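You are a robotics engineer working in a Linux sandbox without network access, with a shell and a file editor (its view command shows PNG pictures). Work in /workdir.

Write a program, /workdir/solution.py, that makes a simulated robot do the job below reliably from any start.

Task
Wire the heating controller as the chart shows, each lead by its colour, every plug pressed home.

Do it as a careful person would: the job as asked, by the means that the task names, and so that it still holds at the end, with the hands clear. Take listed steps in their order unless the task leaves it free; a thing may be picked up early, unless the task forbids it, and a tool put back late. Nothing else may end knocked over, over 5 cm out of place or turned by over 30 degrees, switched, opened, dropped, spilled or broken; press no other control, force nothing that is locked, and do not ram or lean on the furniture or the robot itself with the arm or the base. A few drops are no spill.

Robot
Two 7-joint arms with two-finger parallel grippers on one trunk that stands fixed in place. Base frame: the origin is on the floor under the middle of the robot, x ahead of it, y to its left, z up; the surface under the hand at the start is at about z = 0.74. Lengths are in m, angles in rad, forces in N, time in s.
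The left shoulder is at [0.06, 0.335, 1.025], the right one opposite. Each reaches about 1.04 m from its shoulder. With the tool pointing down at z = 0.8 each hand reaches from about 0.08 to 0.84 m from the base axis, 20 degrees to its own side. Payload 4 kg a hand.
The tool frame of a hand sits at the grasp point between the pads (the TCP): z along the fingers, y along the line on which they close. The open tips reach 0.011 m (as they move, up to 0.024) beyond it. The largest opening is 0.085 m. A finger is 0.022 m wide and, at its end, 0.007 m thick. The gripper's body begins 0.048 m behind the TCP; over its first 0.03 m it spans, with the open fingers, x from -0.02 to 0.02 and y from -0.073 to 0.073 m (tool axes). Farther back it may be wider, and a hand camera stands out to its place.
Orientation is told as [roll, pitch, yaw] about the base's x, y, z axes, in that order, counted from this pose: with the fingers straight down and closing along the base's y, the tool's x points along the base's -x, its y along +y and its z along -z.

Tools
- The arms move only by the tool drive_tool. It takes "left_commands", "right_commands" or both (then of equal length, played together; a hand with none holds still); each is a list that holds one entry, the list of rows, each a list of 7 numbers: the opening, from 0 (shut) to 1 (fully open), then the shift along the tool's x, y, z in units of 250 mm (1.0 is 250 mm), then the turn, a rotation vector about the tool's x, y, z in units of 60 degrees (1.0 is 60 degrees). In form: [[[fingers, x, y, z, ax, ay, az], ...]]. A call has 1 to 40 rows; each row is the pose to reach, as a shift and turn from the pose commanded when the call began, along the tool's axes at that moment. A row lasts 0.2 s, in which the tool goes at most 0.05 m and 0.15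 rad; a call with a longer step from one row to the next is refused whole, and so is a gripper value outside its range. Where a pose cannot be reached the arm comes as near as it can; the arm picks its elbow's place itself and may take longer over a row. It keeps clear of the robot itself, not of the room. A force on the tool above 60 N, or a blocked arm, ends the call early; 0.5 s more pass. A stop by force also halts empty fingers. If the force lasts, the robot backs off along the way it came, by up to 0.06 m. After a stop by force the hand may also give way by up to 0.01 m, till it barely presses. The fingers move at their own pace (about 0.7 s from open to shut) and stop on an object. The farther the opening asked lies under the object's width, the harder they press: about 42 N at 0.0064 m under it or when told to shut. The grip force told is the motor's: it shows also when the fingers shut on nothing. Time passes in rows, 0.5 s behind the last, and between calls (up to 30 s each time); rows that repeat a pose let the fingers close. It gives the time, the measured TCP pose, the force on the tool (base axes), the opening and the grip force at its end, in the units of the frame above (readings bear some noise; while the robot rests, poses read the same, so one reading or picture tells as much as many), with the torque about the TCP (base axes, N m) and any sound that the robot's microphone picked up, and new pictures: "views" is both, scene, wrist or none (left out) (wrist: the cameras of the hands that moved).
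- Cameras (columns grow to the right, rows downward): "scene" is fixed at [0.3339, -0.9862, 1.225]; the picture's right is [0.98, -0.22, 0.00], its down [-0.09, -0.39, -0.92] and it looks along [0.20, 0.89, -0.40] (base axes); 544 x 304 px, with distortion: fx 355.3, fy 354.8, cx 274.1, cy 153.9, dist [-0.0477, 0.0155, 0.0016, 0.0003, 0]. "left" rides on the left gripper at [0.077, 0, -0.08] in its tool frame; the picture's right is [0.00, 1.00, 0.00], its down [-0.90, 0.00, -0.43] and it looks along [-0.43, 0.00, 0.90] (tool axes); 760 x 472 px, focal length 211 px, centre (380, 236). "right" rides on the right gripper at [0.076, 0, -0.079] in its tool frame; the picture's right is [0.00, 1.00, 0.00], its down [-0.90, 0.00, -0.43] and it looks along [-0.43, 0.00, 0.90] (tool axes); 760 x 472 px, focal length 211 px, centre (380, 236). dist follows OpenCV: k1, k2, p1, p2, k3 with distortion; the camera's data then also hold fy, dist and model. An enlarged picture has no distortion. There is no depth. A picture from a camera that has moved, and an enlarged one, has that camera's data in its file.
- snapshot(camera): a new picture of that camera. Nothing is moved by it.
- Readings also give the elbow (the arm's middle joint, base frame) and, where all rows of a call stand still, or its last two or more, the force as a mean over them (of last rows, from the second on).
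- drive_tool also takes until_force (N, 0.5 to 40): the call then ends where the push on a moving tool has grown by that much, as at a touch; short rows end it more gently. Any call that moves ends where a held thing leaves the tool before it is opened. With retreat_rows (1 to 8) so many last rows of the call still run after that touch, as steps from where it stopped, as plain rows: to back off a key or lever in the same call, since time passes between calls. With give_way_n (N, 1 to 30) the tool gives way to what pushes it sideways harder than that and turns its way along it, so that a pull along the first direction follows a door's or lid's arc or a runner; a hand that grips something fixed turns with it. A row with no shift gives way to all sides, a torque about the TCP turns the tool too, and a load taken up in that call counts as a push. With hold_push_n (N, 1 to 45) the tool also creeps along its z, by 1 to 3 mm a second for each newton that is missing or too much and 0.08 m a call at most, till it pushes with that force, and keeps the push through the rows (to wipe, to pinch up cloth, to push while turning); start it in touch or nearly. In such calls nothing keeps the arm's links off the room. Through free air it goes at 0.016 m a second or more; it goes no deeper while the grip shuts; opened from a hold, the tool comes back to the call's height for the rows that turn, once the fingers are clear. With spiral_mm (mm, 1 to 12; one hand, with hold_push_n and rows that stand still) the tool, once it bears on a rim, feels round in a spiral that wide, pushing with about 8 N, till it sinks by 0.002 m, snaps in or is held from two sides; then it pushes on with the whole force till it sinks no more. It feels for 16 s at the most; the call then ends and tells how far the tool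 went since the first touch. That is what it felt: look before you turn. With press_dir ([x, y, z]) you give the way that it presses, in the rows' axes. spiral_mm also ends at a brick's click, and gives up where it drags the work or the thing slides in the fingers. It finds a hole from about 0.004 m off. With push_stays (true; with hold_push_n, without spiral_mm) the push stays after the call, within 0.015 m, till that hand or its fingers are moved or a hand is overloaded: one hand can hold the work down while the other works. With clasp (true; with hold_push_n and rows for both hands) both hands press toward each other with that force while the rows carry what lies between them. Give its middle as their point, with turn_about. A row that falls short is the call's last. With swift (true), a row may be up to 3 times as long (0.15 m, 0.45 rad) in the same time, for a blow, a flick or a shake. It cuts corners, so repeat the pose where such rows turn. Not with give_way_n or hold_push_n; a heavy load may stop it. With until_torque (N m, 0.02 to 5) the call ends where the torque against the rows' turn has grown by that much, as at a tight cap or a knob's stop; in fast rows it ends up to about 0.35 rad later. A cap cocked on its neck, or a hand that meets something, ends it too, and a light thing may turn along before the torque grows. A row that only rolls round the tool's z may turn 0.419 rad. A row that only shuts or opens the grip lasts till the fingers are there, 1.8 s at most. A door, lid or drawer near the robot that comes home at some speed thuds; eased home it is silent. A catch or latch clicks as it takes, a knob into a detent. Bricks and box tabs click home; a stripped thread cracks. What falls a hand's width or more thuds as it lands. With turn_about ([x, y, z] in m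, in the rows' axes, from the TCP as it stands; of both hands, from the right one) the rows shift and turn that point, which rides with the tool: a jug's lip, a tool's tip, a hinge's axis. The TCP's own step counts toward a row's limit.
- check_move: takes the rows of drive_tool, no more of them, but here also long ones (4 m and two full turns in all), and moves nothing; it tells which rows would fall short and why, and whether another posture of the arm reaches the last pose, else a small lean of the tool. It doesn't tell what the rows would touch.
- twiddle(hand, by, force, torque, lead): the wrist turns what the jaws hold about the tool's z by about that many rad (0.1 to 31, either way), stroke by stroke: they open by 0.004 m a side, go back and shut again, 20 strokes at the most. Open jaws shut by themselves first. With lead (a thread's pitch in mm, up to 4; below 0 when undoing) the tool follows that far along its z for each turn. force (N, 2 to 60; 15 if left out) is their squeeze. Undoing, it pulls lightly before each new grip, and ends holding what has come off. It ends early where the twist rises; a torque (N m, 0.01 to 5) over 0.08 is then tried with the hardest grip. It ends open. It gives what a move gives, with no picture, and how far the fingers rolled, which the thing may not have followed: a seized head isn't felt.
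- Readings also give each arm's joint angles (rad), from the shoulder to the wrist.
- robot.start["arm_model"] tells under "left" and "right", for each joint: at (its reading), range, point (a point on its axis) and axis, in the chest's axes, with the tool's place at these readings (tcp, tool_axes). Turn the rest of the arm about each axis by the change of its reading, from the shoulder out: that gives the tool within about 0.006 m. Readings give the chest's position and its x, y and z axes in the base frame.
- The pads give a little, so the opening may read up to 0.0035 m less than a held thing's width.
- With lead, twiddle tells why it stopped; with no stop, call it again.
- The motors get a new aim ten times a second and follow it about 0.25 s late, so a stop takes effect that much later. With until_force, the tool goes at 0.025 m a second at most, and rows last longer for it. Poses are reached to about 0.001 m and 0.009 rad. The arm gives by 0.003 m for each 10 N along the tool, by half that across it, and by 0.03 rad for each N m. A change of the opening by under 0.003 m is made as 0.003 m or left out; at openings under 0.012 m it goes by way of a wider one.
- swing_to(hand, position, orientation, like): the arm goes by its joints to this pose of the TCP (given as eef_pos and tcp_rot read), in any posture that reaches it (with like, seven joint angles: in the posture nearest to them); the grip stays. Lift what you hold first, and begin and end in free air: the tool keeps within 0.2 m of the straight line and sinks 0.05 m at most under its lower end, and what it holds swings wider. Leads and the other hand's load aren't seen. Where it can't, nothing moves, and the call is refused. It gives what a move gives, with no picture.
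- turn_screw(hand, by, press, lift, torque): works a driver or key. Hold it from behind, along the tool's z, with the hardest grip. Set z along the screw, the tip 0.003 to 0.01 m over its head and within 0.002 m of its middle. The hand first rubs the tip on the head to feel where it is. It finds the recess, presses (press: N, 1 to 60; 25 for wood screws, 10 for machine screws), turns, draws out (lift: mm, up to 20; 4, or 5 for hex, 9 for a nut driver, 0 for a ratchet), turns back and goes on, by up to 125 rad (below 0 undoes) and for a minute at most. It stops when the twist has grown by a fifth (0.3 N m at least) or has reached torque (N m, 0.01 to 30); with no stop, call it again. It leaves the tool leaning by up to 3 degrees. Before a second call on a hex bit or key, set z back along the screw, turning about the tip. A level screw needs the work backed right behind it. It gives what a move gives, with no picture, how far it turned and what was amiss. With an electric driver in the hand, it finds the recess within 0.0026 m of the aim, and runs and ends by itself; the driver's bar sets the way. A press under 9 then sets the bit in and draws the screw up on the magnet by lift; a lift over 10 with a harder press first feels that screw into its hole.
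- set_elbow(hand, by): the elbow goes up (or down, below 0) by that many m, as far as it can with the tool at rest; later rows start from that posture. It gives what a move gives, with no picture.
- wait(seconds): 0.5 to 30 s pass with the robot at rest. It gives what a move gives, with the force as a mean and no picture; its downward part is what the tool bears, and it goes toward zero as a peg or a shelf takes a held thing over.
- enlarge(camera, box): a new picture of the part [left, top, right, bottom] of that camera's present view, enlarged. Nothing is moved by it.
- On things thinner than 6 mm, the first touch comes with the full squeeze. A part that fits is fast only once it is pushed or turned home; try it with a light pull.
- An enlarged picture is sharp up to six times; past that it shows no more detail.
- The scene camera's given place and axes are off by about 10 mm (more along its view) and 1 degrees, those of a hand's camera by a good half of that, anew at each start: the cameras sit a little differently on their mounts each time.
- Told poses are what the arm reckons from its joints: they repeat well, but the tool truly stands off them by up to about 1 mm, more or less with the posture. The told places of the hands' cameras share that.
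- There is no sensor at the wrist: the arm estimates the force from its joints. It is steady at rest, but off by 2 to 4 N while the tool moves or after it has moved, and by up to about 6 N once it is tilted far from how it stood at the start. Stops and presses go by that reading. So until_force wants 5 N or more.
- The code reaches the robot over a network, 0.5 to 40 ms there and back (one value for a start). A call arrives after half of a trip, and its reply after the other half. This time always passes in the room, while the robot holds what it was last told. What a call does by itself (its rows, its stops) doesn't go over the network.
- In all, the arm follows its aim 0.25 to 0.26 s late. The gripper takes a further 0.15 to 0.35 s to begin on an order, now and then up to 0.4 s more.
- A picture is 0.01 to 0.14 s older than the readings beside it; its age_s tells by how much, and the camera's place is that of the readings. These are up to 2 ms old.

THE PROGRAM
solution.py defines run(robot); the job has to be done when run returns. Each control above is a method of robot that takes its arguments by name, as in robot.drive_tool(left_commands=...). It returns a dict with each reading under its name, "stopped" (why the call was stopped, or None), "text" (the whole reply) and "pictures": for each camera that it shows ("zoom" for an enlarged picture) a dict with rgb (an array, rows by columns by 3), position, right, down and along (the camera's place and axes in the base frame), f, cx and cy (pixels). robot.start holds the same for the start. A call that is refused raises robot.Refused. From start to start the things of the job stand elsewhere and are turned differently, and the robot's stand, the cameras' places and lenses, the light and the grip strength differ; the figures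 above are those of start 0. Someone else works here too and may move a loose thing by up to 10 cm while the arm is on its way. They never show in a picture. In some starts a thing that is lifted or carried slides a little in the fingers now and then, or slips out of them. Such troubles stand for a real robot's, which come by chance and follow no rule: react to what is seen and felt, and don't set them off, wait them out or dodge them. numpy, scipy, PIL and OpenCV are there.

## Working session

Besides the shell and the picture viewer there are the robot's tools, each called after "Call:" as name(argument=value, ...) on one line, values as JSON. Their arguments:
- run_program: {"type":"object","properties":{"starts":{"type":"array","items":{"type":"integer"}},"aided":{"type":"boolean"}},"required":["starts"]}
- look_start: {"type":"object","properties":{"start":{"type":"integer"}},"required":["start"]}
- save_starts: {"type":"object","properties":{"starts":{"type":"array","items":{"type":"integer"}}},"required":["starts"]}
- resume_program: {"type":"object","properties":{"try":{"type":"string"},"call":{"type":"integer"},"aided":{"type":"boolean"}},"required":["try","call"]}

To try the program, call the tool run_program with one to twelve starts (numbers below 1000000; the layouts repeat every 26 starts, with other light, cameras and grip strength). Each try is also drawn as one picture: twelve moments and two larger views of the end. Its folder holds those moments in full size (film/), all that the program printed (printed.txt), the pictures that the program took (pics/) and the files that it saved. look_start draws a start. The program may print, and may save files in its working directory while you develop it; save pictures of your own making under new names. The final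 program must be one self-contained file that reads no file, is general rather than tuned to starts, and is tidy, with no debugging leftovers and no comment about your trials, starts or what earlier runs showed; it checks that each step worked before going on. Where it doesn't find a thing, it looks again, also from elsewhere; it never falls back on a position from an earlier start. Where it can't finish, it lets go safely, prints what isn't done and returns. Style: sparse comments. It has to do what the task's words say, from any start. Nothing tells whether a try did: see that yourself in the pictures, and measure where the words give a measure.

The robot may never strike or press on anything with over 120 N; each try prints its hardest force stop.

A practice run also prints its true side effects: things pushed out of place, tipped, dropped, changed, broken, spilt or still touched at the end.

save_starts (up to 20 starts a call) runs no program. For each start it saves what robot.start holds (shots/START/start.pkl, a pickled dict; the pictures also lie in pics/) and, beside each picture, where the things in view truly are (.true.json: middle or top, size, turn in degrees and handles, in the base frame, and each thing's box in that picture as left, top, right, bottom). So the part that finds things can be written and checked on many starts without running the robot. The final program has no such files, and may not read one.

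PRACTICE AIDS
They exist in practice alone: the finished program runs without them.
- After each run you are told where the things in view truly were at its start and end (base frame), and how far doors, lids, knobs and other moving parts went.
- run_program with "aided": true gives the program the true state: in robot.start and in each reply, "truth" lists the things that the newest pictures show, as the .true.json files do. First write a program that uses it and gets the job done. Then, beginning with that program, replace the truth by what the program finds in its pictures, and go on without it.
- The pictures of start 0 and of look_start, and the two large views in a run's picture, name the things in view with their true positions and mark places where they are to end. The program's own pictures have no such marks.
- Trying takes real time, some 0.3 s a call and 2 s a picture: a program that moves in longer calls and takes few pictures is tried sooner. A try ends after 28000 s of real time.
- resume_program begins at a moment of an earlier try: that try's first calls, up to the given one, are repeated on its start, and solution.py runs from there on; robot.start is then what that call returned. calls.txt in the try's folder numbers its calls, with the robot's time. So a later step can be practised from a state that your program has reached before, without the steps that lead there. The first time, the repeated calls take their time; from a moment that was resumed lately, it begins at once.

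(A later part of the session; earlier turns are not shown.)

Call:
run_program(starts=[5200,5227,5254,5281,5308,5335,5362,5389,5416,5443,5470,5497])

```text
start 5200: the program ran to its end; ended at 575 s after 353 calls; force stops 0; side effects: none; picture: runs/028_start5200/film.png
truly, at the start (base frame, m): red lead middle [0.4, 0.135, 0.743]; red lead plug middle [0.534, 0.108, 0.747], turned -119.0 degrees; red lead plug middle [0.496, 0.038, 0.747], turned -119.0 degrees; blue lead middle [0.393, 0.259, 0.743]; blue lead plug middle [0.53, 0.264, 0.747], turned -105.0 degrees; blue lead plug middle [0.51, 0.187, 0.747], turned -105.0 degrees; yellow lead middle [0.438, -0.127, 0.743]; yellow lead plug middle [0.521, -0.017, 0.747], turned -54.0 degrees; yellow lead plug middle [0.568, -0.082, 0.747], turned -54.0 degrees; green lead middle [0.477, -0.408, 0.745]; green lead plug middle [0.599, -0.349, 0.747], turned -82.0 degrees; green lead plug middle [0.61, -0.428, 0.747], turned -82.0 degrees; white lead middle [0.49, -0.238, 0.743]; white lead plug middle [0.6, -0.155, 0.747], turned -70.0 degrees; white lead plug middle [0.627, -0.23, 0.747], turned -70.0 degrees; black lead middle [0.356, -0.373, 0.742]
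truly, at the end (base frame, m): red lead middle [0.555, 0.09, 0.756]; red lead plug middle [0.661, 0.245, 0.774], turned -89.0 degrees; red lead plug middle [0.661, -0.065, 0.774], turned -91.0 degrees; blue lead middle [0.548, 0.005, 0.756]; blue lead plug middle [0.661, 0.14, 0.774], turned -90.0 degrees; blue lead plug middle [0.661, -0.133, 0.774], turned -90.0 degrees; yellow lead middle [0.541, -0.086, 0.756]; yellow lead plug middle [0.661, 0.035, 0.774], turned -90.0 degrees; yellow lead plug middle [0.661, -0.201, 0.774], turned -90.0 degrees; green lead middle [0.541, -0.223, 0.754]; green lead plug middle [0.661, -0.099, 0.774], turned -89.0 degrees; green lead plug middle [0.661, -0.335, 0.774], turned -90.0 degrees; white lead middle [0.547, -0.3, 0.755]; white lead plug middle [0.661, -0.167, 0.774], turned -90.0 degrees; white lead plug middle [0.661, -0.44, 0.774], turned -90.0 degrees; black lead middle [0.555, -0.388, 0.757]
black plug, outdoor sensor: the fingers met something beside the plug
red plug, heating pump: it could be taken by its front only, and was laid in the open
black plug, port 6: its cord runs under another lead
blue plug, port 3: its cord runs under another lead
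All twelve plugs are home.

start 5227: the program ran to its end; ended at 552 s after 352 calls; force stops 0; side effects: none; picture: runs/028_start5227/film.png
truly, at the start (base frame, m): red lead middle [0.444, 0.168, 0.743]; red lead plug middle [0.576, 0.203, 0.747], turned -91.0 degrees; red lead plug middle [0.575, 0.123, 0.747], turned -93.0 degrees; blue lead middle [0.326, 0.249, 0.739]; blue lead plug middle [0.459, 0.279, 0.747], turned -94.0 degrees; blue lead plug middle [0.453, 0.199, 0.748], turned -94.0 degrees; yellow lead middle [0.469, 0.042, 0.743]; yellow lead plug middle [0.599, -0.002, 0.747], turned -126.0 degrees; yellow lead plug middle [0.552, -0.067, 0.747], turned -126.0 degrees; green lead middle [0.401, -0.323, 0.743]; green lead plug middle [0.533, -0.285, 0.747], turned -91.0 degrees; green lead plug middle [0.531, -0.365, 0.747], turned -91.0 degrees; white lead middle [0.439, -0.202, 0.743]; white lead plug middle [0.557, -0.133, 0.747], turned -76.0 degrees; white lead plug middle [0.576, -0.21, 0.747], turned -76.0 degrees; black lead middle [0.444, -0.386, 0.744]
truly, at the end (base frame, m): red lead middle [0.555, 0.14, 0.756]; red lead plug middle [0.661, 0.295, 0.774], turned -90.0 degrees; red lead plug middle [0.661, -0.015, 0.774], turned -90.0 degrees; blue lead middle [0.547, 0.055, 0.756]; blue lead plug middle [0.661, 0.19, 0.774], turned -90.0 degrees; blue lead plug middle [0.661, -0.083, 0.774], turned -90.0 degrees; yellow lead middle [0.541, -0.033, 0.754]; yellow lead plug middle [0.661, 0.085, 0.774], turned -90.0 degrees; yellow lead plug middle [0.661, -0.151, 0.774], turned -90.0 degrees; green lead middle [0.541, -0.164, 0.757]; green lead plug middle [0.661, -0.049, 0.774], turned -90.0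 degrees; green lead plug middle [0.661, -0.285, 0.774], turned -90.0 degrees; white lead middle [0.547, -0.252, 0.754]; white lead plug middle [0.661, -0.117, 0.774], turned -90.0 degrees; white lead plug middle [0.661, -0.39, 0.774], turned -90.0 degrees; black lead middle [0.555, -0.341, 0.756]
green plug, study valve: its cord runs under another lead
green plug, port 2: its cord runs under another lead
black plug, port 6: its cord runs under another lead
green plug, study valve: the plug is under a cord
All twelve plugs are home.

start 5254: the program ran to its end; ended at 520 s after 321 calls; force stops 0; side effects: none; picture: runs/028_start5254/film.png
truly, at the start (base frame, m): red lead middle [0.473, 0.248, 0.743]; red lead plug middle [0.609, 0.267, 0.747], turned -99.0 degrees; red lead plug middle [0.596, 0.188, 0.747], turned -99.0 degrees; blue lead middle [0.402, 0.459, 0.743]; blue lead plug middle [0.529, 0.409, 0.747], turned -128.0 degrees; blue lead plug middle [0.48, 0.346, 0.747], turned -128.0 degrees; yellow lead middle [0.474, 0.059, 0.743]; yellow lead plug middle [0.603, 0.104, 0.747], turned -88.0 degrees; yellow lead plug middle [0.606, 0.024, 0.747], turned -88.0 degrees; green lead middle [0.471, -0.184, 0.743]; green lead plug middle [0.608, -0.178, 0.747], turned -105.0 degrees; green lead plug middle [0.588, -0.256, 0.747], turned -105.0 degrees; white lead middle [0.4, -0.056, 0.743]; white lead plug middle [0.533, -0.02, 0.747], turned -92.0 degrees; white lead plug middle [0.53, -0.1, 0.747], turned -92.0 degrees; black lead middle [0.495, -0.421, 0.743]
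truly, at the end (base frame, m): red lead middle [0.556, 0.24, 0.755]; red lead plug middle [0.661, 0.395, 0.774], turned -90.0 degrees; red lead plug middle [0.661, 0.085, 0.774], turned -90.0 degrees; blue lead middle [0.547, 0.154, 0.757]; blue lead plug middle [0.661, 0.29, 0.774], turned -90.0 degrees; blue lead plug middle [0.661, 0.017, 0.774], turned -90.0 degrees; yellow lead middle [0.543, 0.072, 0.756]; yellow lead plug middle [0.661, 0.185, 0.774], turned -90.0 degrees; yellow lead plug middle [0.661, -0.051, 0.774], turned -90.0 degrees; green lead middle [0.541, -0.068, 0.755]; green lead plug middle [0.661, 0.051, 0.774], turned -90.0 degrees; green lead plug middle [0.661, -0.185, 0.774], turned -90.0 degrees; white lead middle [0.548, -0.153, 0.756]; white lead plug middle [0.661, -0.017, 0.774], turned -90.0 degrees; white lead plug middle [0.661, -0.29, 0.774], turned -90.0 degrees; black lead middle [0.555, -0.239, 0.756]
yellow plug, tank sensor: the plug is under a cord
white plug, room thermostat: its cord runs under another lead
All twelve plugs are home.

start 5281: the program ran to its end; ended at 571 s after 354 calls; force stops 0; side effects: none; picture: runs/028_start5281/film.png
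truly, at the start (base frame, m): red lead middle [0.398, -0.022, 0.742]; red lead plug middle [0.517, 0.049, 0.747], turned -77.0 degrees; red lead plug middle [0.534, -0.029, 0.748], turned -78.0 degrees; blue lead middle [0.386, 0.169, 0.741]; blue lead plug middle [0.518, 0.203, 0.747], turned -93.0 degrees; blue lead plug middle [0.515, 0.123, 0.747], turned -93.0 degrees; yellow lead middle [0.452, -0.074, 0.744]; yellow lead plug middle [0.59, -0.085, 0.747], turned -112.0 degrees; yellow lead plug middle [0.557, -0.161, 0.747], turned -111.0 degrees; green lead middle [0.508, -0.335, 0.743]; green lead plug middle [0.618, -0.253, 0.747], turned -70.0 degrees; green lead plug middle [0.645, -0.328, 0.747], turned -70.0 degrees; white lead middle [0.522, -0.148, 0.743]; white lead plug middle [0.657, -0.129, 0.747], turned -99.0 degrees; white lead plug middle [0.645, -0.208, 0.747], turned -99.0 degrees; black lead middle [0.54, -0.53, 0.743]
truly, at the end (base frame, m): red lead middle [0.605, 0.135, 0.756]; red lead plug middle [0.71, 0.294, 0.774], turned -87.0 degrees; red lead plug middle [0.711, -0.015, 0.774], turned -90.0 degrees; blue lead middle [0.597, 0.054, 0.754]; blue lead plug middle [0.711, 0.19, 0.774], turned -90.0 degrees; blue lead plug middle [0.711, -0.083, 0.774], turned -90.0 degrees; yellow lead middle [0.591, -0.031, 0.756]; yellow lead plug middle [0.711, 0.085, 0.774], turned -90.0 degrees; yellow lead plug middle [0.711, -0.151, 0.774], turned -90.0 degrees; green lead middle [0.596, -0.157, 0.757]; green lead plug middle [0.711, -0.049, 0.774], turned -90.0 degrees; green lead plug middle [0.711, -0.285, 0.774], turned -90.0 degrees; white lead middle [0.597, -0.251, 0.754]; white lead plug middle [0.711, -0.117, 0.774], turned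 -90.0 degrees; white lead plug middle [0.711, -0.39, 0.774], turned -90.0 degrees; black lead middle [0.605, -0.34, 0.756]
yellow plug, tank sensor: its cord runs under another lead
blue plug, port 3: its cord runs under another lead
green plug, port 2: its cord runs under another lead
All twelve plugs are home.

start 5308: the program ran to its end; ended at 564 s after 354 calls; force stops 0; side effects: none; picture: runs/028_start5308/film.png
truly, at the start (base frame, m): red lead middle [0.471, 0.121, 0.744]; red lead plug middle [0.606, 0.101, 0.747], turned -116.0 degrees; red lead plug middle [0.57, 0.024, 0.749], turned -119.0 degrees; blue lead middle [0.528, 0.12, 0.745]; blue lead plug middle [0.616, 0.226, 0.747], turned -57.0 degrees; blue lead plug middle [0.659, 0.158, 0.747], turned -60.0 degrees; yellow lead middle [0.546, 0.007, 0.744]; yellow lead plug middle [0.682, 0.023, 0.747], turned -100.0 degrees; yellow lead plug middle [0.668, -0.056, 0.747], turned -100.0 degrees; green lead middle [0.448, -0.362, 0.744]; green lead plug middle [0.572, -0.329, 0.747], turned -95.0 degrees; green lead plug middle [0.585, -0.409, 0.747], turned -96.0 degrees; white lead middle [0.482, -0.261, 0.744]; white lead plug middle [0.606, -0.189, 0.747], turned -76.0 degrees; white lead plug middle [0.611, -0.268, 0.747], turned -73.0 degrees; black lead middle [0.47, -0.511, 0.743]
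truly, at the end (base frame, m): red lead middle [0.614, 0.069, 0.755]; red lead plug middle [0.711, 0.244, 0.774], turned -89.0 degrees; red lead plug middle [0.711, -0.065, 0.774], turned -91.0 degrees; blue lead middle [0.605, 0.022, 0.755]; blue lead plug middle [0.711, 0.14, 0.774], turned -90.0 degrees; blue lead plug middle [0.711, -0.133, 0.774], turned -91.0 degrees; yellow lead middle [0.594, -0.09, 0.756]; yellow lead plug middle [0.711, 0.035, 0.774], turned -90.0 degrees; yellow lead plug middle [0.711, -0.201, 0.774], turned -91.0 degrees; green lead middle [0.596, -0.236, 0.753]; green lead plug middle [0.711, -0.099, 0.774], turned -89.0 degrees; green lead plug middle [0.711, -0.335, 0.774], turned -90.0 degrees; white lead middle [0.599, -0.292, 0.757]; white lead plug middle [0.711, -0.167, 0.774], turned -89.0 degrees; white lead plug middle [0.711, -0.44, 0.774], turned -91.0 degrees; black lead middle [0.605, -0.39, 0.757]
white plug, port 4: its cord runs under another lead
blue plug, port 3: no hand can take the plug where it lies
blue plug, port 3: the plug is under a cord
blue plug, port 3: the plug is under a cord
All twelve plugs are home.

start 5335: the program ran to its end; ended at 611 s after 404 calls; force stops 0; side effects: none; picture: runs/028_start5335/film.png
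truly, at the start (base frame, m): red lead middle [0.325, 0.167, 0.743]; red lead plug middle [0.437, 0.214, 0.747], turned -92.0 degrees; red lead plug middle [0.471, 0.136, 0.747], turned -98.0 degrees; blue lead middle [0.299, 0.295, 0.742]; blue lead plug middle [0.442, 0.334, 0.747], turned -87.0 degrees; blue lead plug middle [0.417, 0.259, 0.747], turned -85.0 degrees; yellow lead middle [0.401, 0.043, 0.743]; yellow lead plug middle [0.537, 0.028, 0.747], turned -113.0 degrees; yellow lead plug middle [0.506, -0.045, 0.747], turned -113.0 degrees; green lead middle [0.314, -0.12, 0.743]; green lead plug middle [0.451, -0.118, 0.747], turned -106.0 degrees; green lead plug middle [0.429, -0.195, 0.747], turned -106.0 degrees; white lead middle [0.393, -0.131, 0.743]; white lead plug middle [0.526, -0.116, 0.747], turned -96.0 degrees; white lead plug middle [0.517, -0.195, 0.747], turned -96.0 degrees; black lead middle [0.443, -0.396, 0.743]
truly, at the end (base frame, m): red lead middle [0.505, 0.189, 0.758]; red lead plug middle [0.611, 0.345, 0.774], turned -90.0 degrees; red lead plug middle [0.611, 0.035, 0.774], turned -90.0 degrees; blue lead middle [0.502, 0.124, 0.757]; blue lead plug middle [0.611, 0.24, 0.774], turned -90.0 degrees; blue lead plug middle [0.611, -0.033, 0.774], turned -90.0 degrees; yellow lead middle [0.491, 0.016, 0.754]; yellow lead plug middle [0.611, 0.135, 0.774], turned -90.0 degrees; yellow lead plug middle [0.611, -0.101, 0.774], turned -90.0 degrees; green lead middle [0.491, -0.124, 0.755]; green lead plug middle [0.611, 0.001, 0.774], turned -90.0 degrees; green lead plug middle [0.611, -0.235, 0.774], turned -90.0 degrees; white lead middle [0.498, -0.199, 0.755]; white lead plug middle [0.611, -0.067, 0.774], turned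 -90.0 degrees; white lead plug middle [0.611, -0.34, 0.774], turned -90.0 degrees; black lead middle [0.505, -0.289, 0.755]
red plug, port 1: the plug is under a cord
red plug, port 1: its cord runs under another lead
red plug, heating pump: the plug was held back on its way
red plug, heating pump: the cord is not where it was seen
red plug, heating pump: its cord runs under another lead
All twelve plugs are home.

start 5362: the program ran to its end; ended at 584 s after 411 calls; force stops 0; side effects: none; picture: runs/028_start5362/film.png
truly, at the start (base frame, m): red lead middle [0.53, 0.283, 0.743]; red lead plug middle [0.653, 0.343, 0.747], turned -81.0 degrees; red lead plug middle [0.665, 0.263, 0.747], turned -81.0 degrees; blue lead middle [0.421, 0.47, 0.743]; blue lead plug middle [0.558, 0.465, 0.747], turned -109.0 degrees; blue lead plug middle [0.532, 0.389, 0.747], turned -109.0 degrees; yellow lead middle [0.476, 0.173, 0.743]; yellow lead plug middle [0.611, 0.148, 0.747], turned -117.0 degrees; yellow lead plug middle [0.574, 0.077, 0.747], turned -117.0 degrees; green lead middle [0.491, -0.071, 0.743]; green lead plug middle [0.618, -0.124, 0.747], turned -129.0 degrees; green lead plug middle [0.567, -0.186, 0.747], turned -129.0 degrees; white lead middle [0.511, 0.047, 0.743]; white lead plug middle [0.65, 0.018, 0.747], turned -126.0 degrees; white lead plug middle [0.602, -0.046, 0.747], turned -126.0 degrees; black lead middle [0.42, -0.278, 0.743]
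truly, at the end (base frame, m): red lead middle [0.605, 0.289, 0.756]; red lead plug middle [0.711, 0.445, 0.774], turned -90.0 degrees; red lead plug middle [0.711, 0.135, 0.774], turned -90.0 degrees; blue lead middle [0.597, 0.205, 0.757]; blue lead plug middle [0.711, 0.34, 0.774], turned -90.0 degrees; blue lead plug middle [0.711, 0.067, 0.774], turned -90.0 degrees; yellow lead middle [0.591, 0.115, 0.754]; yellow lead plug middle [0.711, 0.235, 0.774], turned -90.0 degrees; yellow lead plug middle [0.711, -0.001, 0.774], turned -90.0 degrees; green lead middle [0.595, -0.007, 0.757]; green lead plug middle [0.711, 0.101, 0.774], turned -90.0 degrees; green lead plug middle [0.711, -0.135, 0.774], turned -91.0 degrees; white lead middle [0.597, -0.105, 0.755]; white lead plug middle [0.711, 0.033, 0.774], turned -90.0 degrees; white lead plug middle [0.711, -0.24, 0.774], turned -91.0 degrees; black lead middle [0.605, -0.19, 0.757]
green plug, port 2: its cord runs under another lead
green plug, port 2: its cord runs under another lead
All twelve plugs are home.

start 5389: the program ran to its end; ended at 673 s after 476 calls; force stops 0; side effects: none; picture: runs/028_start5389/film.png
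truly, at the start (base frame, m): red lead middle [0.325, 0.006, 0.743]; red lead plug middle [0.457, 0.044, 0.747], turned -92.0 degrees; red lead plug middle [0.456, -0.037, 0.747], turned -91.0 degrees; blue lead middle [0.358, 0.237, 0.743]; blue lead plug middle [0.492, 0.211, 0.747], turned -118.0 degrees; blue lead plug middle [0.455, 0.14, 0.747], turned -118.0 degrees; yellow lead middle [0.418, 0.043, 0.743]; yellow lead plug middle [0.553, 0.062, 0.747], turned -98.0 degrees; yellow lead plug middle [0.541, -0.017, 0.747], turned -98.0 degrees; green lead middle [0.337, -0.144, 0.744]; green lead plug middle [0.467, -0.187, 0.748], turned -127.0 degrees; green lead plug middle [0.42, -0.253, 0.747], turned -125.0 degrees; white lead middle [0.452, -0.103, 0.743]; white lead plug middle [0.585, -0.069, 0.747], turned -92.0 degrees; white lead plug middle [0.582, -0.149, 0.747], turned -92.0 degrees; black lead middle [0.311, -0.412, 0.742]
truly, at the end (base frame, m): red lead middle [0.505, 0.14, 0.756]; red lead plug middle [0.611, 0.295, 0.774], turned -90.0 degrees; red lead plug middle [0.611, -0.015, 0.774], turned -90.0 degrees; blue lead middle [0.497, 0.055, 0.756]; blue lead plug middle [0.611, 0.19, 0.774], turned -90.0 degrees; blue lead plug middle [0.611, -0.083, 0.774], turned -90.0 degrees; yellow lead middle [0.491, -0.034, 0.754]; yellow lead plug middle [0.611, 0.085, 0.774], turned -90.0 degrees; yellow lead plug middle [0.61, -0.151, 0.773], turned -91.0 degrees; green lead middle [0.496, -0.186, 0.762]; green lead plug middle [0.611, -0.049, 0.774], turned 90.0 degrees; green lead plug middle [0.611, -0.285, 0.774], turned -90.0 degrees; white lead middle [0.498, -0.249, 0.754]; white lead plug middle [0.611, -0.117, 0.774], turned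 -90.0 degrees; white lead plug middle [0.611, -0.39, 0.774], turned -90.0 degrees; black lead middle [0.505, -0.34, 0.756]
green plug, port 2: its cord runs under another lead
red plug, port 1: its cord runs under another lead
green plug, port 2: the plug is not to be seen
green plug, port 2: the plug is not to be seen
All twelve plugs are home.

start 5416: the program ran to its end; ended at 582 s after 386 calls; force stops 0; side effects: none; picture: runs/028_start5416/film.png
truly, at the start (base frame, m): red lead middle [0.448, 0.202, 0.745]; red lead plug middle [0.588, 0.251, 0.747], turned -84.0 degrees; red lead plug middle [0.569, 0.166, 0.747], turned -81.0 degrees; blue lead middle [0.532, 0.27, 0.743]; blue lead plug middle [0.672, 0.297, 0.747], turned -95.0 degrees; blue lead plug middle [0.653, 0.217, 0.747], turned -91.0 degrees; yellow lead middle [0.457, 0.111, 0.744]; yellow lead plug middle [0.58, 0.114, 0.748], turned -109.0 degrees; yellow lead plug middle [0.587, 0.039, 0.747], turned -107.0 degrees; green lead middle [0.512, -0.244, 0.743]; green lead plug middle [0.646, -0.212, 0.747], turned -93.0 degrees; green lead plug middle [0.641, -0.292, 0.747], turned -93.0 degrees; white lead middle [0.503, -0.075, 0.743]; white lead plug middle [0.64, -0.081, 0.747], turned -109.0 degrees; white lead plug middle [0.613, -0.157, 0.747], turned -109.0 degrees; black lead middle [0.511, -0.396, 0.743]
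truly, at the end (base frame, m): red lead middle [0.605, 0.24, 0.757]; red lead plug middle [0.711, 0.395, 0.774], turned -90.0 degrees; red lead plug middle [0.711, 0.085, 0.774], turned -90.0 degrees; blue lead middle [0.597, 0.153, 0.756]; blue lead plug middle [0.711, 0.29, 0.774], turned -90.0 degrees; blue lead plug middle [0.711, 0.017, 0.774], turned -91.0 degrees; yellow lead middle [0.591, 0.066, 0.755]; yellow lead plug middle [0.711, 0.185, 0.775], turned -90.0 degrees; yellow lead plug middle [0.711, -0.051, 0.774], turned -90.0 degrees; green lead middle [0.592, -0.065, 0.756]; green lead plug middle [0.711, 0.051, 0.774], turned -89.0 degrees; green lead plug middle [0.711, -0.185, 0.774], turned -90.0 degrees; white lead middle [0.597, -0.152, 0.755]; white lead plug middle [0.711, -0.017, 0.774], turned -89.0 degrees; white lead plug middle [0.711, -0.29, 0.774], turned -91.0 degrees; black lead middle [0.605, -0.239, 0.759]
green plug, port 2: the plug is under a cord
red plug, port 1: its cord runs under another lead
green plug, port 2: its cord runs under another lead
red plug, port 1: its cord runs under another lead
green plug, port 2: its cord runs under another lead
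All twelve plugs are home.

start 5443: the program ran to its end; ended at 803 s after 552 calls; force stops 0; side effects: none; picture: runs/028_start5443/film.png
truly, at the start (base frame, m): red lead middle [0.401, 0.23, 0.744]; red lead plug middle [0.534, 0.246, 0.747], turned -99.0 degrees; red lead plug middle [0.524, 0.167, 0.747], turned -100.0 degrees; blue lead middle [0.38, 0.317, 0.744]; blue lead plug middle [0.499, 0.402, 0.747], turned -70.0 degrees; blue lead plug middle [0.51, 0.314, 0.748], turned -67.0 degrees; yellow lead middle [0.456, 0.025, 0.744]; yellow lead plug middle [0.572, 0.101, 0.747], turned -73.0 degrees; yellow lead plug middle [0.591, 0.026, 0.747], turned -74.0 degrees; green lead middle [0.372, -0.073, 0.743]; green lead plug middle [0.51, -0.073, 0.747], turned -108.0 degrees; green lead plug middle [0.486, -0.149, 0.747], turned -107.0 degrees; white lead middle [0.481, -0.054, 0.744]; white lead plug middle [0.617, -0.077, 0.747], turned -112.0 degrees; white lead plug middle [0.58, -0.147, 0.747], turned -117.0 degrees; black lead middle [0.484, -0.323, 0.743]
truly, at the end (base frame, m): red lead middle [0.561, 0.226, 0.766]; red lead plug middle [0.661, 0.395, 0.774], turned 90.0 degrees; red lead plug middle [0.661, 0.085, 0.774], turned -90.0 degrees; blue lead middle [0.552, 0.171, 0.758]; blue lead plug middle [0.661, 0.29, 0.774], turned -90.0 degrees; blue lead plug middle [0.661, 0.017, 0.774], turned -90.0 degrees; yellow lead middle [0.551, 0.051, 0.754]; yellow lead plug middle [0.661, 0.185, 0.774], turned -90.0 degrees; yellow lead plug middle [0.661, -0.051, 0.774], turned -90.0 degrees; green lead middle [0.546, -0.086, 0.755]; green lead plug middle [0.661, 0.051, 0.774], turned -89.0 degrees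; green lead plug middle [0.661, -0.185, 0.774], turned -90.0 degrees; white lead middle [0.552, -0.135, 0.756]; white lead plug middle [0.661, -0.017, 0.774], turned -90.0 degrees; white lead plug middle [0.661, -0.29, 0.774], turned -91.0 degrees; black lead middle [0.555, -0.24, 0.756]
red plug, heating pump: its cord runs under another lead
white plug, room thermostat: the plug slipped out of the fingers
yellow plug, port 5: the plug is under a cord
red plug, heating pump: its cord runs under another lead
yellow plug, port 5: the plug is under a cord
white plug, room thermostat: the plug is under a cord
white plug, room thermostat: its cord runs under another lead
red plug, heating pump: the plug is not to be seen
white plug, room thermostat: its cord runs under another lead
All twelve plugs are home.

start 5470: the program ran to its end; ended at 607 s after 385 calls; force stops 0; side effects: none; picture: runs/028_start5470/film.png
truly, at the start (base frame, m): red lead middle [0.375, 0.123, 0.743]; red lead plug middle [0.512, 0.128, 0.747], turned -105.0 degrees; red lead plug middle [0.492, 0.051, 0.747], turned -105.0 degrees; blue lead middle [0.368, 0.285, 0.743]; blue lead plug middle [0.498, 0.329, 0.747], turned -88.0 degrees; blue lead plug middle [0.501, 0.249, 0.747], turned -88.0 degrees; yellow lead middle [0.461, -0.026, 0.743]; yellow lead plug middle [0.593, 0.011, 0.747], turned -91.0 degrees; yellow lead plug middle [0.592, -0.069, 0.747], turned -91.0 degrees; green lead middle [0.439, -0.297, 0.744]; green lead plug middle [0.575, -0.305, 0.747], turned -111.0 degrees; green lead plug middle [0.548, -0.381, 0.747], turned -110.0 degrees; white lead middle [0.494, -0.269, 0.743]; white lead plug middle [0.581, -0.16, 0.747], turned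 -60.0 degrees; white lead plug middle [0.624, -0.229, 0.747], turned -60.0 degrees; black lead middle [0.461, -0.422, 0.743]
truly, at the end (base frame, m): red lead middle [0.555, 0.14, 0.754]; red lead plug middle [0.661, 0.294, 0.774], turned -88.0 degrees; red lead plug middle [0.661, -0.015, 0.774], turned -91.0 degrees; blue lead middle [0.547, 0.053, 0.757]; blue lead plug middle [0.661, 0.19, 0.774], turned -90.0 degrees; blue lead plug middle [0.661, -0.083, 0.774], turned -90.0 degrees; yellow lead middle [0.541, -0.038, 0.755]; yellow lead plug middle [0.661, 0.085, 0.774], turned -90.0 degrees; yellow lead plug middle [0.661, -0.151, 0.774], turned -90.0 degrees; green lead middle [0.541, -0.168, 0.755]; green lead plug middle [0.661, -0.049, 0.774], turned -90.0 degrees; green lead plug middle [0.661, -0.285, 0.774], turned -91.0 degrees; white lead middle [0.549, -0.259, 0.755]; white lead plug middle [0.661, -0.117, 0.774], turned -90.0 degrees; white lead plug middle [0.661, -0.39, 0.774], turned -90.0 degrees; black lead middle [0.555, -0.339, 0.757]
yellow plug, tank sensor: the plug does not go into its socket
blue plug, port 3: its cord runs under another lead
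white plug, room thermostat: its cord runs under another lead
white plug, room thermostat: its cord runs under another lead
All twelve plugs are home.

start 5497: the program ran to its end; ended at 541 s after 335 calls; force stops 0; side effects: none; picture: runs/028_start5497/film.png
truly, at the start (base frame, m): red lead middle [0.513, 0.126, 0.743]; red lead plug middle [0.647, 0.155, 0.747], turned -95.0 degrees; red lead plug middle [0.64, 0.076, 0.747], turned -95.0 degrees; blue lead middle [0.508, 0.28, 0.743]; blue lead plug middle [0.593, 0.387, 0.747], turned -55.0 degrees; blue lead plug middle [0.639, 0.322, 0.747], turned -55.0 degrees; yellow lead middle [0.495, 0.089, 0.744]; yellow lead plug middle [0.629, 0.12, 0.747], turned -94.0 degrees; yellow lead plug middle [0.623, 0.04, 0.747], turned -95.0 degrees; green lead middle [0.459, -0.253, 0.745]; green lead plug middle [0.566, -0.166, 0.747], turned -70.0 degrees; green lead plug middle [0.595, -0.241, 0.748], turned -66.0 degrees; white lead middle [0.508, -0.153, 0.743]; white lead plug middle [0.626, -0.078, 0.747], turned -74.0 degrees; white lead plug middle [0.642, -0.157, 0.747], turned -70.0 degrees; black lead middle [0.536, -0.35, 0.744]
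truly, at the end (base frame, m): red lead middle [0.605, 0.24, 0.755]; red lead plug middle [0.711, 0.394, 0.774], turned -89.0 degrees; red lead plug middle [0.711, 0.085, 0.774], turned -91.0 degrees; blue lead middle [0.597, 0.154, 0.757]; blue lead plug middle [0.711, 0.29, 0.774], turned -90.0 degrees; blue lead plug middle [0.711, 0.017, 0.774], turned -90.0 degrees; yellow lead middle [0.591, 0.067, 0.754]; yellow lead plug middle [0.711, 0.185, 0.774], turned -90.0 degrees; yellow lead plug middle [0.711, -0.051, 0.774], turned -90.0 degrees; green lead middle [0.595, -0.069, 0.754]; green lead plug middle [0.711, 0.051, 0.774], turned -89.0 degrees; green lead plug middle [0.71, -0.184, 0.774], turned -93.0 degrees; white lead middle [0.597, -0.153, 0.756]; white lead plug middle [0.711, -0.017, 0.774], turned -90.0 degrees; white lead plug middle [0.711, -0.29, 0.774], turned -90.0 degrees; black lead middle [0.624, -0.231, 0.76]
blue plug, port 3: its cord runs under another lead
black plug, port 6: no hand can take the plug where it lies
white plug, room thermostat: the plug is under a cord
All twelve plugs are home.
```

```bash
cd /workdir; ls; wc -l solution.py; ls runs | tail -20
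```

```text
dev
pics
runs
shots
solution.py
src
start0
tmp
1394 solution.py
027_start2026
027_start2027
027_start2028
027_start2032
027_start2040
027_start2041
027_start2043
027_start2044
028_start5200
028_start5227
028_start5254
028_start5281
028_start5308
028_start5335
028_start5362
028_start5389
028_start5416
028_start5443
028_start5470
028_start5497
```

```bash
cd /workdir; cat solution.py | head -500
```

```text
"""Wires the heating controller: finds the sockets and the plugs with the hand cameras and presses each plug home."""
import collections
import itertools
from dataclasses import dataclass, replace

import cv2
import numpy as np
from scipy.optimize import least_squares, minimize
from scipy.spatial import cKDTree
from scipy.spatial.transform import Rotation

# The row from the robot's left to its right: each socket's distance from the controller's middle.
SOCKETS = {
    "heating pump": 0.395, "hall valve": 0.290, "tank sensor": 0.185,
    "port 1": 0.085, "port 2": 0.051, "port 3": 0.017, "port 4": -0.017, "port 5": -0.051, "port 6": -0.085,
    "study valve": -0.185, "room thermostat": -0.290, "outdoor sensor": -0.395,
}
CHART = {
    "red": ("port 1", "heating pump"),
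    "green": ("port 2", "study valve"),
    "blue": ("port 3", "hall valve"),
    "white": ("port 4", "room thermostat"),
    "yellow": ("port 5", "tank sensor"),
    "black": ("port 6", "outdoor sensor"),
}
SIDES = np.array(list(SOCKETS.values()))
COLOUR_AT = {socket: colour for colour, ends in CHART.items() for socket in ends}
# Hue in degrees and strength of each coloured lead against the grey table.
HUES = {"red": (27, 0.8), "yellow": (82, 0.9), "green": (165, 0.42), "blue": (244, 0.63)}

TABLE_Z = 0.74
TABLE_DEPTH = 0.35  # Before the row of sockets.
TABLE_HALF_WIDTH = 0.62
SOCKET_HEIGHT = 0.034
HOLE_RADIUS = 0.003

# A plug in its own frame: origin in the middle of the body, x toward the pin.
HALF_WIDTH = 0.0075
HALF_LENGTH = 0.014
EDGE_RADIUS = 0.0025
PIN_TIP = 0.023
BOOT_END = -0.026
BOOT_RADII = (0.004, 0.003)
CORD_RADIUS = 0.002
CORD_LENGTH = 0.435
LYING_Z = TABLE_Z + HALF_WIDTH
RAISED_REACH = 0.11  # So far from a plug in its socket the cord hangs above the table.

FULL_OPENING = 0.085
FINGER_REACH = 0.0245
FINGER_HALF = 0.011
HANDS = {"left": 1, "right": -1}
UP = np.array([0.0, 0.0, 1.0])
TOOL_DOWN = np.diag([-1.0, 1.0, -1.0])
rad = np.radians


class Trouble(Exception):
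    """A step did not work; the text tells which."""


class Blocked(Trouble):
    """A plug cannot be taken where it lies."""


class Moved(Trouble):
    """A plug is not where it lay, so it has to be looked for again."""


def turn(vector):
    return Rotation.from_rotvec(vector).as_matrix()


def turn_of(axes):
    return Rotation.from_matrix(axes).as_rotvec()


def facing(yaw, pitch=0.0):
    """Axes whose x points along yaw, raised by pitch."""
    cy, sy, cp, sp = np.cos(yaw), np.sin(yaw), np.cos(pitch), np.sin(pitch)
    return np.array([[cy * cp, -sy, -cy * sp], [sy * cp, cy, -sy * sp], [sp, 0.0, cp]])


def wrap(angle):
    return (angle + np.pi) % (2 * np.pi) - np.pi


def polyline(corners, step):
    """Points about a step apart on the line through these corners."""
    corners = np.asarray(corners)
    along = np.r_[0, np.cumsum(np.linalg.norm(np.diff(corners, axis=0), axis=1))]
    return np.column_stack([np.interp(np.arange(0, along[-1], step), along, values) for values in corners.T])


@dataclass
class Pose:
    p: np.ndarray
    R: np.ndarray

    def __matmul__(self, other):
        return Pose(self.p + self.R @ other.p, self.R @ other.R)

    def inverse(self):
        return Pose(-self.R.T @ self.p, self.R.T)

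    def point(self, local):
        return self.p + np.asarray(local) @ self.R.T

    def local(self, points):
        return (np.asarray(points) - self.p) @ self.R

    def shifted(self, by):
        return Pose(self.p + by, self.R)

    @property
    def yaw(self):
        return np.arctan2(self.R[1, 0], self.R[0, 0])


def tool_at(position, yaw=0.0, tilt=0.0):
    """A hand pointing down, leaning back by tilt, its camera behind it as seen along yaw."""
    return Pose(np.array(position, float), facing(yaw, tilt) @ TOOL_DOWN)


@dataclass
class View:
    rgb: np.ndarray
    camera: Pose
    f: float
    middle: np.ndarray

    @classmethod
    def of(cls, picture, mount=np.zeros(6)):
        """A camera's picture, its pose corrected by the error of the mount."""
        axes = np.column_stack([picture["right"], picture["down"], picture["along"]])
        camera = Pose(np.array(picture["position"], float), axes)
        return cls(picture["rgb"], camera, picture["f"], np.array([picture["cx"], picture["cy"]]) - 0.5).mounted(mount)

    def mounted(self, mount):
        return replace(self, camera=self.camera @ Pose(mount[:3], turn(mount[3:])))

    def depth(self, points):
        return self.camera.local(points)[..., 2]

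    def project(self, points):
        local = self.camera.local(points)
        return self.middle + self.f * local[..., :2] / np.maximum(local[..., 2:], 1e-3)

    def cast(self, pixels, z):
        flat = (np.asarray(pixels, float) - self.middle) / self.f
        rays = np.concatenate([flat, np.ones_like(flat[..., :1])], -1) @ self.camera.R.T
        return self.camera.p + rays * (z - self.camera.p[2]) / np.minimum(rays[..., 2:], -1e-3)

    def shows(self, points, margin=0):
        pixels = self.project(points)
        size = np.array(self.rgb.shape[1::-1])
        return ((pixels >= margin) & (pixels <= size - 1 - margin)).all(-1) & (self.depth(points) > 0.02)


def sample(image, pixels):
    flat = np.asarray(pixels, np.float32).reshape(-1, 2)
    grid = np.resize(flat, (-(-len(flat) // 256), 256, 2))
    values = cv2.remap(image, grid, None, cv2.INTER_LINEAR, borderMode=cv2.BORDER_REPLICATE)
    return values.reshape((-1,) + image.shape[2:])[:len(flat)].reshape(np.shape(pixels)[:-1] + image.shape[2:])


class Rig:
    """The robot's two arms and hand cameras."""

    def __init__(self, robot):
        self.robot = robot
        self.reading = dict(robot.start)
        self.aim = {hand: self.pose(hand) for hand in HANDS}
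        self.opening = {hand: self.width(hand) for hand in HANDS}
        self.mount = {hand: np.zeros(6) for hand in HANDS}
        self.lens = {}
        for hand in HANDS:
            view = View.of(robot.start["pictures"][hand])
            self.lens[hand] = replace(view, camera=self.pose(hand).inverse() @ view.camera)
        self.sounds = ""

    def pose(self, hand):
        axes = Rotation.from_euler("xyz", self.reading[hand + "_tcp_rot"]).as_matrix() @ TOOL_DOWN
        return Pose(np.array(self.reading[hand + "_eef_pos"], float), axes)

    def width(self, hand):
        return self.reading[hand + "_width"]

    @staticmethod
    def pose_row(pose, opening):
        return np.r_[np.clip(opening / FULL_OPENING, 0, 1), pose.p / 0.25, turn_of(pose.R) / rad(60)].tolist()

    @staticmethod
    def steps(start, path, step):
        poses = []
        for goal in path:
            twist = turn_of(start.R.T @ goal.R)
            count = np.linalg.norm(goal.p - start.p) / step, np.linalg.norm(twist) / min(0.13, 5 * step)
            count = int(max(1, *np.ceil(count)))
            parts = np.arange(1, count + 1) / count
            poses += [Pose(start.p + part * (goal.p - start.p), start.R @ turn(part * twist)) for part in parts]
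            start = goal
        return poses

    def drive(self, paths, step=0.045, dwell=0, touching=False, **options):
        """Moves the hands through their poses. Returns why that was stopped, or None.

        In touch the arm lags behind its aim, so the aim is carried on; in free air it is taken from the readings.
        """
        left = {hand: self.steps(self.aim[hand], path, step) for hand, path in paths.items()}
        total = max(map(len, left.values())) + dwell
        left = {hand: poses + poses[-1:] * (total - len(poses)) for hand, poses in left.items()}
        while total:
            rows = {hand: [self.pose_row(self.aim[hand].inverse() @ pose, self.opening[hand]) for pose in poses[:40]]
                    for hand, poses in left.items()}
            turned = np.max([np.linalg.norm(np.array(own)[:, 4:], axis=1) for own in rows.values()], 0)
            count = max(1, int(np.cumprod(turned < 2.5).sum()))
            commands = {hand + "_commands": [own[:count]] for hand, own in rows.items()}
            reply = self.robot.drive_tool(**commands, **options)
            self.reading.update(reply)
            self.sounds += " " + str(reply.get("heard") or "")
            total -= count
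            for hand, poses in left.items():
                carried = not reply["stopped"] and (touching or total)
                self.aim[hand] = poses[count - 1] if carried else self.pose(hand)
                del poses[:count]
            if reply["stopped"]:
                return reply["stopped"]
        return None

    def move(self, hand, *path, **options):
        return self.drive({hand: path}, **options)

    def reaches(self, paths):
        """Whether the hands can go through these poses; nothing moves."""
        count = max(map(len, paths.values()))
        arguments = {}
        for hand, path in paths.items():
            poses = [self.aim[hand].inverse() @ pose for pose in [*path, *path[-1:] * (count - len(path))]]
            arguments[hand + "_commands"] = [[self.pose_row(pose, self.opening[hand]) for pose in poses]]
        try:
            return "every row is in reach" in self.robot.check_move(**arguments)
        except self.robot.Refused:
            return False

    def flip_wrist(self, hand):
        """Takes the wrist's other posture, in which the last joint has room to turn either way."""
        angles = np.array(self.reading[hand + "_joint angles"], float)
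        if abs(angles[6]) < np.pi / 2:
            return
        angles[4:] = wrap(angles[4] + np.pi), -angles[5], wrap(angles[6] + np.pi)
        try:
            self.reading.update(self.robot.swing_to(hand=hand, position=self.reading[hand + "_eef_pos"],
                                                    orientation=self.reading[hand + "_tcp_rot"], like=angles.tolist()))
        except self.robot.Refused:
            return
        self.aim[hand] = self.pose(hand)

    def relax(self, hand):
        """Takes the push off a hand that is in touch."""
        self.move(hand, self.pose(hand), step=0.004, touching=True)

    def grip(self, hand, opening):
        self.opening[hand] = opening
        return self.move(hand, self.aim[hand], touching=True, dwell=1)

    def view_from(self, hand, tool):
        """What the hand's camera would take in from that pose."""
        return replace(self.lens[hand], camera=tool @ self.lens[hand].camera).mounted(self.mount[hand])

    def look(self, hand, zoom, point=None, place=(0.5, 0.5), corrected=True):
        """An enlarged picture round a point, or else round a place given as parts of the whole picture."""
        whole = self.view_from(hand, self.pose(hand))
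        size = np.array(whole.rgb.shape[1::-1])
        middle = size * place if point is None else whole.project(point)
        extent = np.round(size / zoom)
        corner = np.clip(np.round(middle - extent / 2), 0, size - extent)
        reply = self.robot.enlarge(camera=hand, box=[int(v) for v in (*corner, *(corner + extent))])
        return View.of(reply["pictures"]["zoom"], self.mount[hand] * corrected)


def dark_spots(view, distance):
    """Column, row and strength of the spots of about a hole's size that are brighter all round."""
    grey = view.rgb.astype(np.float32).mean(2)
    level = np.log(grey + 8)
    smooth = cv2.GaussianBlur(level, (0, 0), 0.7)
    radii = HOLE_RADIUS * view.f / distance * np.array([0.5, 0.7, 1.0, 1.4])
    reaches = np.round(1.9 * radii + 1.5).astype(int)
    scores = []
    for radius, reach in zip(radii, reaches):
        ring = cv2.circle(np.zeros((2 * reach + 1,) * 2, np.uint8), (reach, reach), reach, 1)
        scores.append(cv2.erode(smooth, ring) - cv2.GaussianBlur(level, (0, 0), 0.55 * radius))
    score, scale = np.max(scores, 0), np.argmax(scores, 0)
    peaks = (score == cv2.dilate(score, np.ones((2 * reaches[1] + 1,) * 2))) & (score > 0.25)
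    spots = []
    for v, u in zip(*np.nonzero(peaks)):
        reach = reaches[scale[v, u]]
        patch = grey[max(v - reach, 0):v + reach + 1, max(u - reach, 0):u + reach + 1]
        if patch.shape != (2 * reach + 1,) * 2:
            continue
        dv, du = np.mgrid[-reach:reach + 1, -reach:reach + 1]
        away = np.hypot(du, dv)
        round_it = np.median(patch[np.abs(away - reach + 0.75) < 0.75])
        weight = np.clip(0.7 * round_it + 0.3 * patch.min() - patch, 0, None) * (away <= reach)
        if weight.sum() > 0:
            spots.append([u + np.average(du, weights=weight), v + np.average(dv, weights=weight), score[v, u]])
    return np.array(spots).reshape(-1, 3)


def match_row(places, strengths):
    """Picks the row of sockets out of spots cast onto its level: {socket's index: spot's index}."""
    best, best_score = {}, 0.0
    ports = np.abs(SIDES) < 0.1
    span = np.ptp(SIDES[ports])
    for first, last in itertools.permutations(range(len(places)), 2):
        across = (places[first] - places[last]) / span
        if not (0.82 < np.linalg.norm(across) < 1.2 and across[1] > 0.8 * np.linalg.norm(across)):
            continue
        expected = (places[first] + places[last]) / 2 + SIDES[:, None] * across
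        misses = np.linalg.norm(expected[:, None] - places, axis=2)
        near = misses.min(1) < np.where(ports, 0.003, 0.003 + 0.03 * np.abs(SIDES))
        score = strengths[misses.argmin(1)[near]].sum()
        if near[ports].all() and near[~ports].any() and score > best_score:
            best, best_score = {k: misses[k].argmin() for k in np.flatnonzero(near)}, score
    return best


def match_holes(view, spots, holes):
    """Pairs the spots with holes whose places are known but for a small common shift."""
    shown = np.flatnonzero(view.shows(holes))
    if not len(spots) or not len(shown):
        return {}
    misses = (spots[:, :2] - view.project(holes[shown])[:, None]) * (view.depth(holes[shown]) / view.f)[:, None, None]
    best, best_score = {}, 0.0
    for shift in misses[np.linalg.norm(misses, axis=2) < 0.016]:
        left = np.linalg.norm(misses - shift, axis=2)
        near = left.min(1) < 0.004
        score = (spots[left.argmin(1)[near], 2] ** 2).sum() * (1 - 20 * np.linalg.norm(shift))
        if near.sum() > 1 and score > best_score:
            best, best_score = {shown[k]: left[k].argmin() for k in np.flatnonzero(near)}, score
    return best


class Survey:
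    """Finds the row of sockets, and from several views of it how the hand cameras sit on their mounts."""

    def __init__(self, rig):
        self.rig = rig
        self.sightings = []
        self.row = None

    @staticmethod
    def holes(row):
        return row.point(np.outer(SIDES, [0, 1, 0]))

    def note(self, hand, view, pairs):
        if pairs:
            self.sightings.append((hand, view, np.array(list(pairs)), np.array(list(pairs.values()))))

    def adjust(self):
        """Fits the row and both mounts to all sightings. Returns each hand's typical miss in m."""
        def misses(values):
            holes = self.holes(Pose(values[:3], facing(values[3])))
            mounts = dict(zip(HANDS, values[4:].reshape(2, 6)))
            for hand, view, which, pixels in self.sightings:
                view = view.mounted(mounts[hand])
                yield hand, (view.project(holes[which]) - pixels) * view.depth(holes[which])[:, None] / view.f

        def residuals(values):
            height = (values[2:3] - TABLE_Z - SOCKET_HEIGHT) / 0.0004
            mounts = values[4:] / np.tile([0.008] * 3 + [0.012] * 3, 2)
            return np.concatenate([miss.ravel() / 0.0003 for _, miss in misses(values)] + [height, mounts])

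        guess = np.r_[self.row.p, self.row.yaw, self.rig.mount["left"], self.rig.mount["right"]]
        values = least_squares(residuals, guess, loss="soft_l1", x_scale=0.01).x
        self.row = Pose(values[:3], facing(values[3]))
        self.rig.mount = dict(zip(HANDS, values[4:].reshape(2, 6)))
        found = list(misses(values))
        return {hand: np.median([np.abs(miss).mean() for own, miss in found if own == hand] or [1.0]) for hand in HANDS}

    def search(self, hand):
        views = [self.rig.look(hand, 2, place=(across, 0.42), corrected=False) for across in (0.3, 0.7)]
        level = TABLE_Z + SOCKET_HEIGHT
        spots = []
        for view in views:
            for u, v, strength in dark_spots(view, 0.3):
                place = view.cast([u, v], level)
                if 0.45 < place[0] < 0.95 and abs(place[1]) < 0.8:
                    spots.append((view, (u, v), place, strength))
        spots = sorted(spots, key=lambda spot: -spot[3])[:90]
        places = np.array([spot[2] for spot in spots]).reshape(-1, 3)
        pairs = match_row(places, np.array([spot[3] for spot in spots]))
        if not pairs:
            return False
        for view in views:
            self.note(hand, view, {k: spots[i][1] for k, i in pairs.items() if spots[i][0] is view})
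        across, middle = np.polyfit(SIDES[list(pairs)], places[list(pairs.values())], 1)
        self.row = self.row or Pose(middle, facing(np.arctan2(-across[0], across[1])))
        return True

    def sight(self, hand, side):
        target = self.row.point([0, side, 0])
        view = self.rig.look(hand, 1.8, target, corrected=False)
        spots = dark_spots(view, view.depth(target))
        pairs = match_holes(view.mounted(self.rig.mount[hand]), spots, self.holes(self.row))
        self.note(hand, view, {k: spots[i, :2] for k, i in pairs.items()})
        return len(pairs) > 1

    def refine(self):
        """Views the row from several sides. Returns whether the views agree."""
        self.adjust()
        stations = [(0.17, 0.10, 0, 35, 0.17), (0.15, 0.09, 35, 25, 0.21), (0.22, 0.09, -22, 25, 0.18),
                    (0.16, 0.08, 0, 8, 0.16), (0.14, 0.13, 0, 25, 0.14), (0.13, 0.10, 25, 15, 0.18),
                    (0.25, 0.10, -15, 30, 0.2), (0.24, 0.09, 0, 20, 0.24)]
        good = dict.fromkeys(HANDS, 0)
        for side, height, yaw, tilt, target in stations:
            self.rig.drive({hand: [self.row @ tool_at([-0.09, side * sign, height], rad(yaw) * sign, rad(tilt))]
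                            for hand, sign in HANDS.items()}, dwell=2)
            for hand, sign in HANDS.items():
                good[hand] += self.sight(hand, target * sign)
            miss = self.adjust()
            if min(good.values()) >= 4 and max(miss.values()) < 0.0005:
                return True
        return False

    def run(self):
        rig = self.rig
        rig.opening = dict.fromkeys(HANDS, FULL_OPENING)
        for x, y, z in ((0.5, 0, 0.95), (0.55, 0.13, 0.93), (0.55, -0.13, 0.93), (0.45, 0, 0.9), (0.58, 0, 0.97)):
            self.sightings, self.row = [], None
            rig.mount = {hand: np.zeros(6) for hand in HANDS}
            rig.drive({hand: [tool_at([x, y + 0.15 * sign, z], 0, rad(35))] for hand, sign in HANDS.items()}, dwell=1)
            if any([self.search(hand) for hand in HANDS]) and self.refine():
                return self.row
        raise Trouble("the row of sockets was not found")


def ring(x, radius):
    return np.array([[x, radius * np.cos(a), radius * np.sin(a)] for a in np.arange(16) * np.pi / 8])


def rounded_body():
    ways = np.array([way for way in itertools.product((0, 1), repeat=3) if any(way)], float)
    ways /= np.linalg.norm(ways, axis=1)[:, None]
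    corner = [HALF_LENGTH, 0.96 * HALF_WIDTH, HALF_WIDTH] + EDGE_RADIUS * (ways - 1)
    return np.vstack([corner * signs for signs in itertools.product((-1, 1), repeat=3)])


# The convex parts of a plug that have the lead's colour.
BODY = rounded_body()
BOOT = np.vstack([ring(-HALF_LENGTH, BOOT_RADII[0]), ring(BOOT_END, BOOT_RADII[1])])
STUB = np.vstack([ring(BOOT_END, CORD_RADIUS), ring(BOOT_END - 0.008, CORD_RADIUS)])


@dataclass(eq=False)
class Plug:
    colour: str
    pose: Pose
    quality: float = 1.0


def overlap(one, other):
    """By how much two lying plugs would reach into each other."""
    along = np.outer([-0.024, -0.017, -0.007, 0, 0.007], [1, 0, 0])
    radii = np.array([BOOT_RADII[1], BOOT_RADII[0], *[HALF_WIDTH] * 3])
    apart = np.linalg.norm(one.point(along)[:, None] - other.point(along), axis=2)
    return max(0.0, np.max(radii[:, None] + radii - apart))


def distinct(plugs):
    kept = []
    for plug in sorted(plugs, key=lambda plug: -plug.quality):
        if all(overlap(plug.pose, other.pose) < 0.005 for other in kept):
            kept.append(plug)
    return kept


def colour_shares(rgb, backdrop):
    """For each lead's colour, how far each pixel has it, from 0 to 1; "dark" is black that is too deep for a shadow."""
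    ratio = np.log(rgb.astype(np.float32) + 10) - np.log(np.asarray(backdrop, np.float32) + 10)
    red, green, blue = np.moveaxis(ratio, -1, 0)
    tint = (red - green) / 2 ** 0.5 + 1j * (red + green - 2 * blue) / 6 ** 0.5
    shares = {}
    for colour, (hue, strength) in HUES.items():
        own = tint * np.exp(-1j * rad(hue))
        shares[colour] = (own.real - np.clip(2 * np.abs(own.imag) - 0.4 * own.real, 0, None)) / strength
    light = ratio.mean(-1)
    plain = np.clip(2 - np.abs(tint) / 0.11, 0, 1)
    headroom = np.clip(np.log(260 / (np.mean(backdrop, -1) + 10)), 0.1, 0.3)
    shares["white"] = np.minimum(light / headroom, 1) * plain
    shares["black"] = np.minimum((-light - 0.4) / 0.3, 1) * plain
    shares["dark"] = np.minimum((-light - 0.6) / 0.2, 1) * plain
    return {colour: np.clip(share, 0, 1).astype(np.float32) for colour, share in shares.items()}


class TableMap:
    """A picture of the table before the row, redrawn as from straight above and split by colour."""

    def __init__(self, view, row, scale):
        self.row, self.scale = row, scale
```

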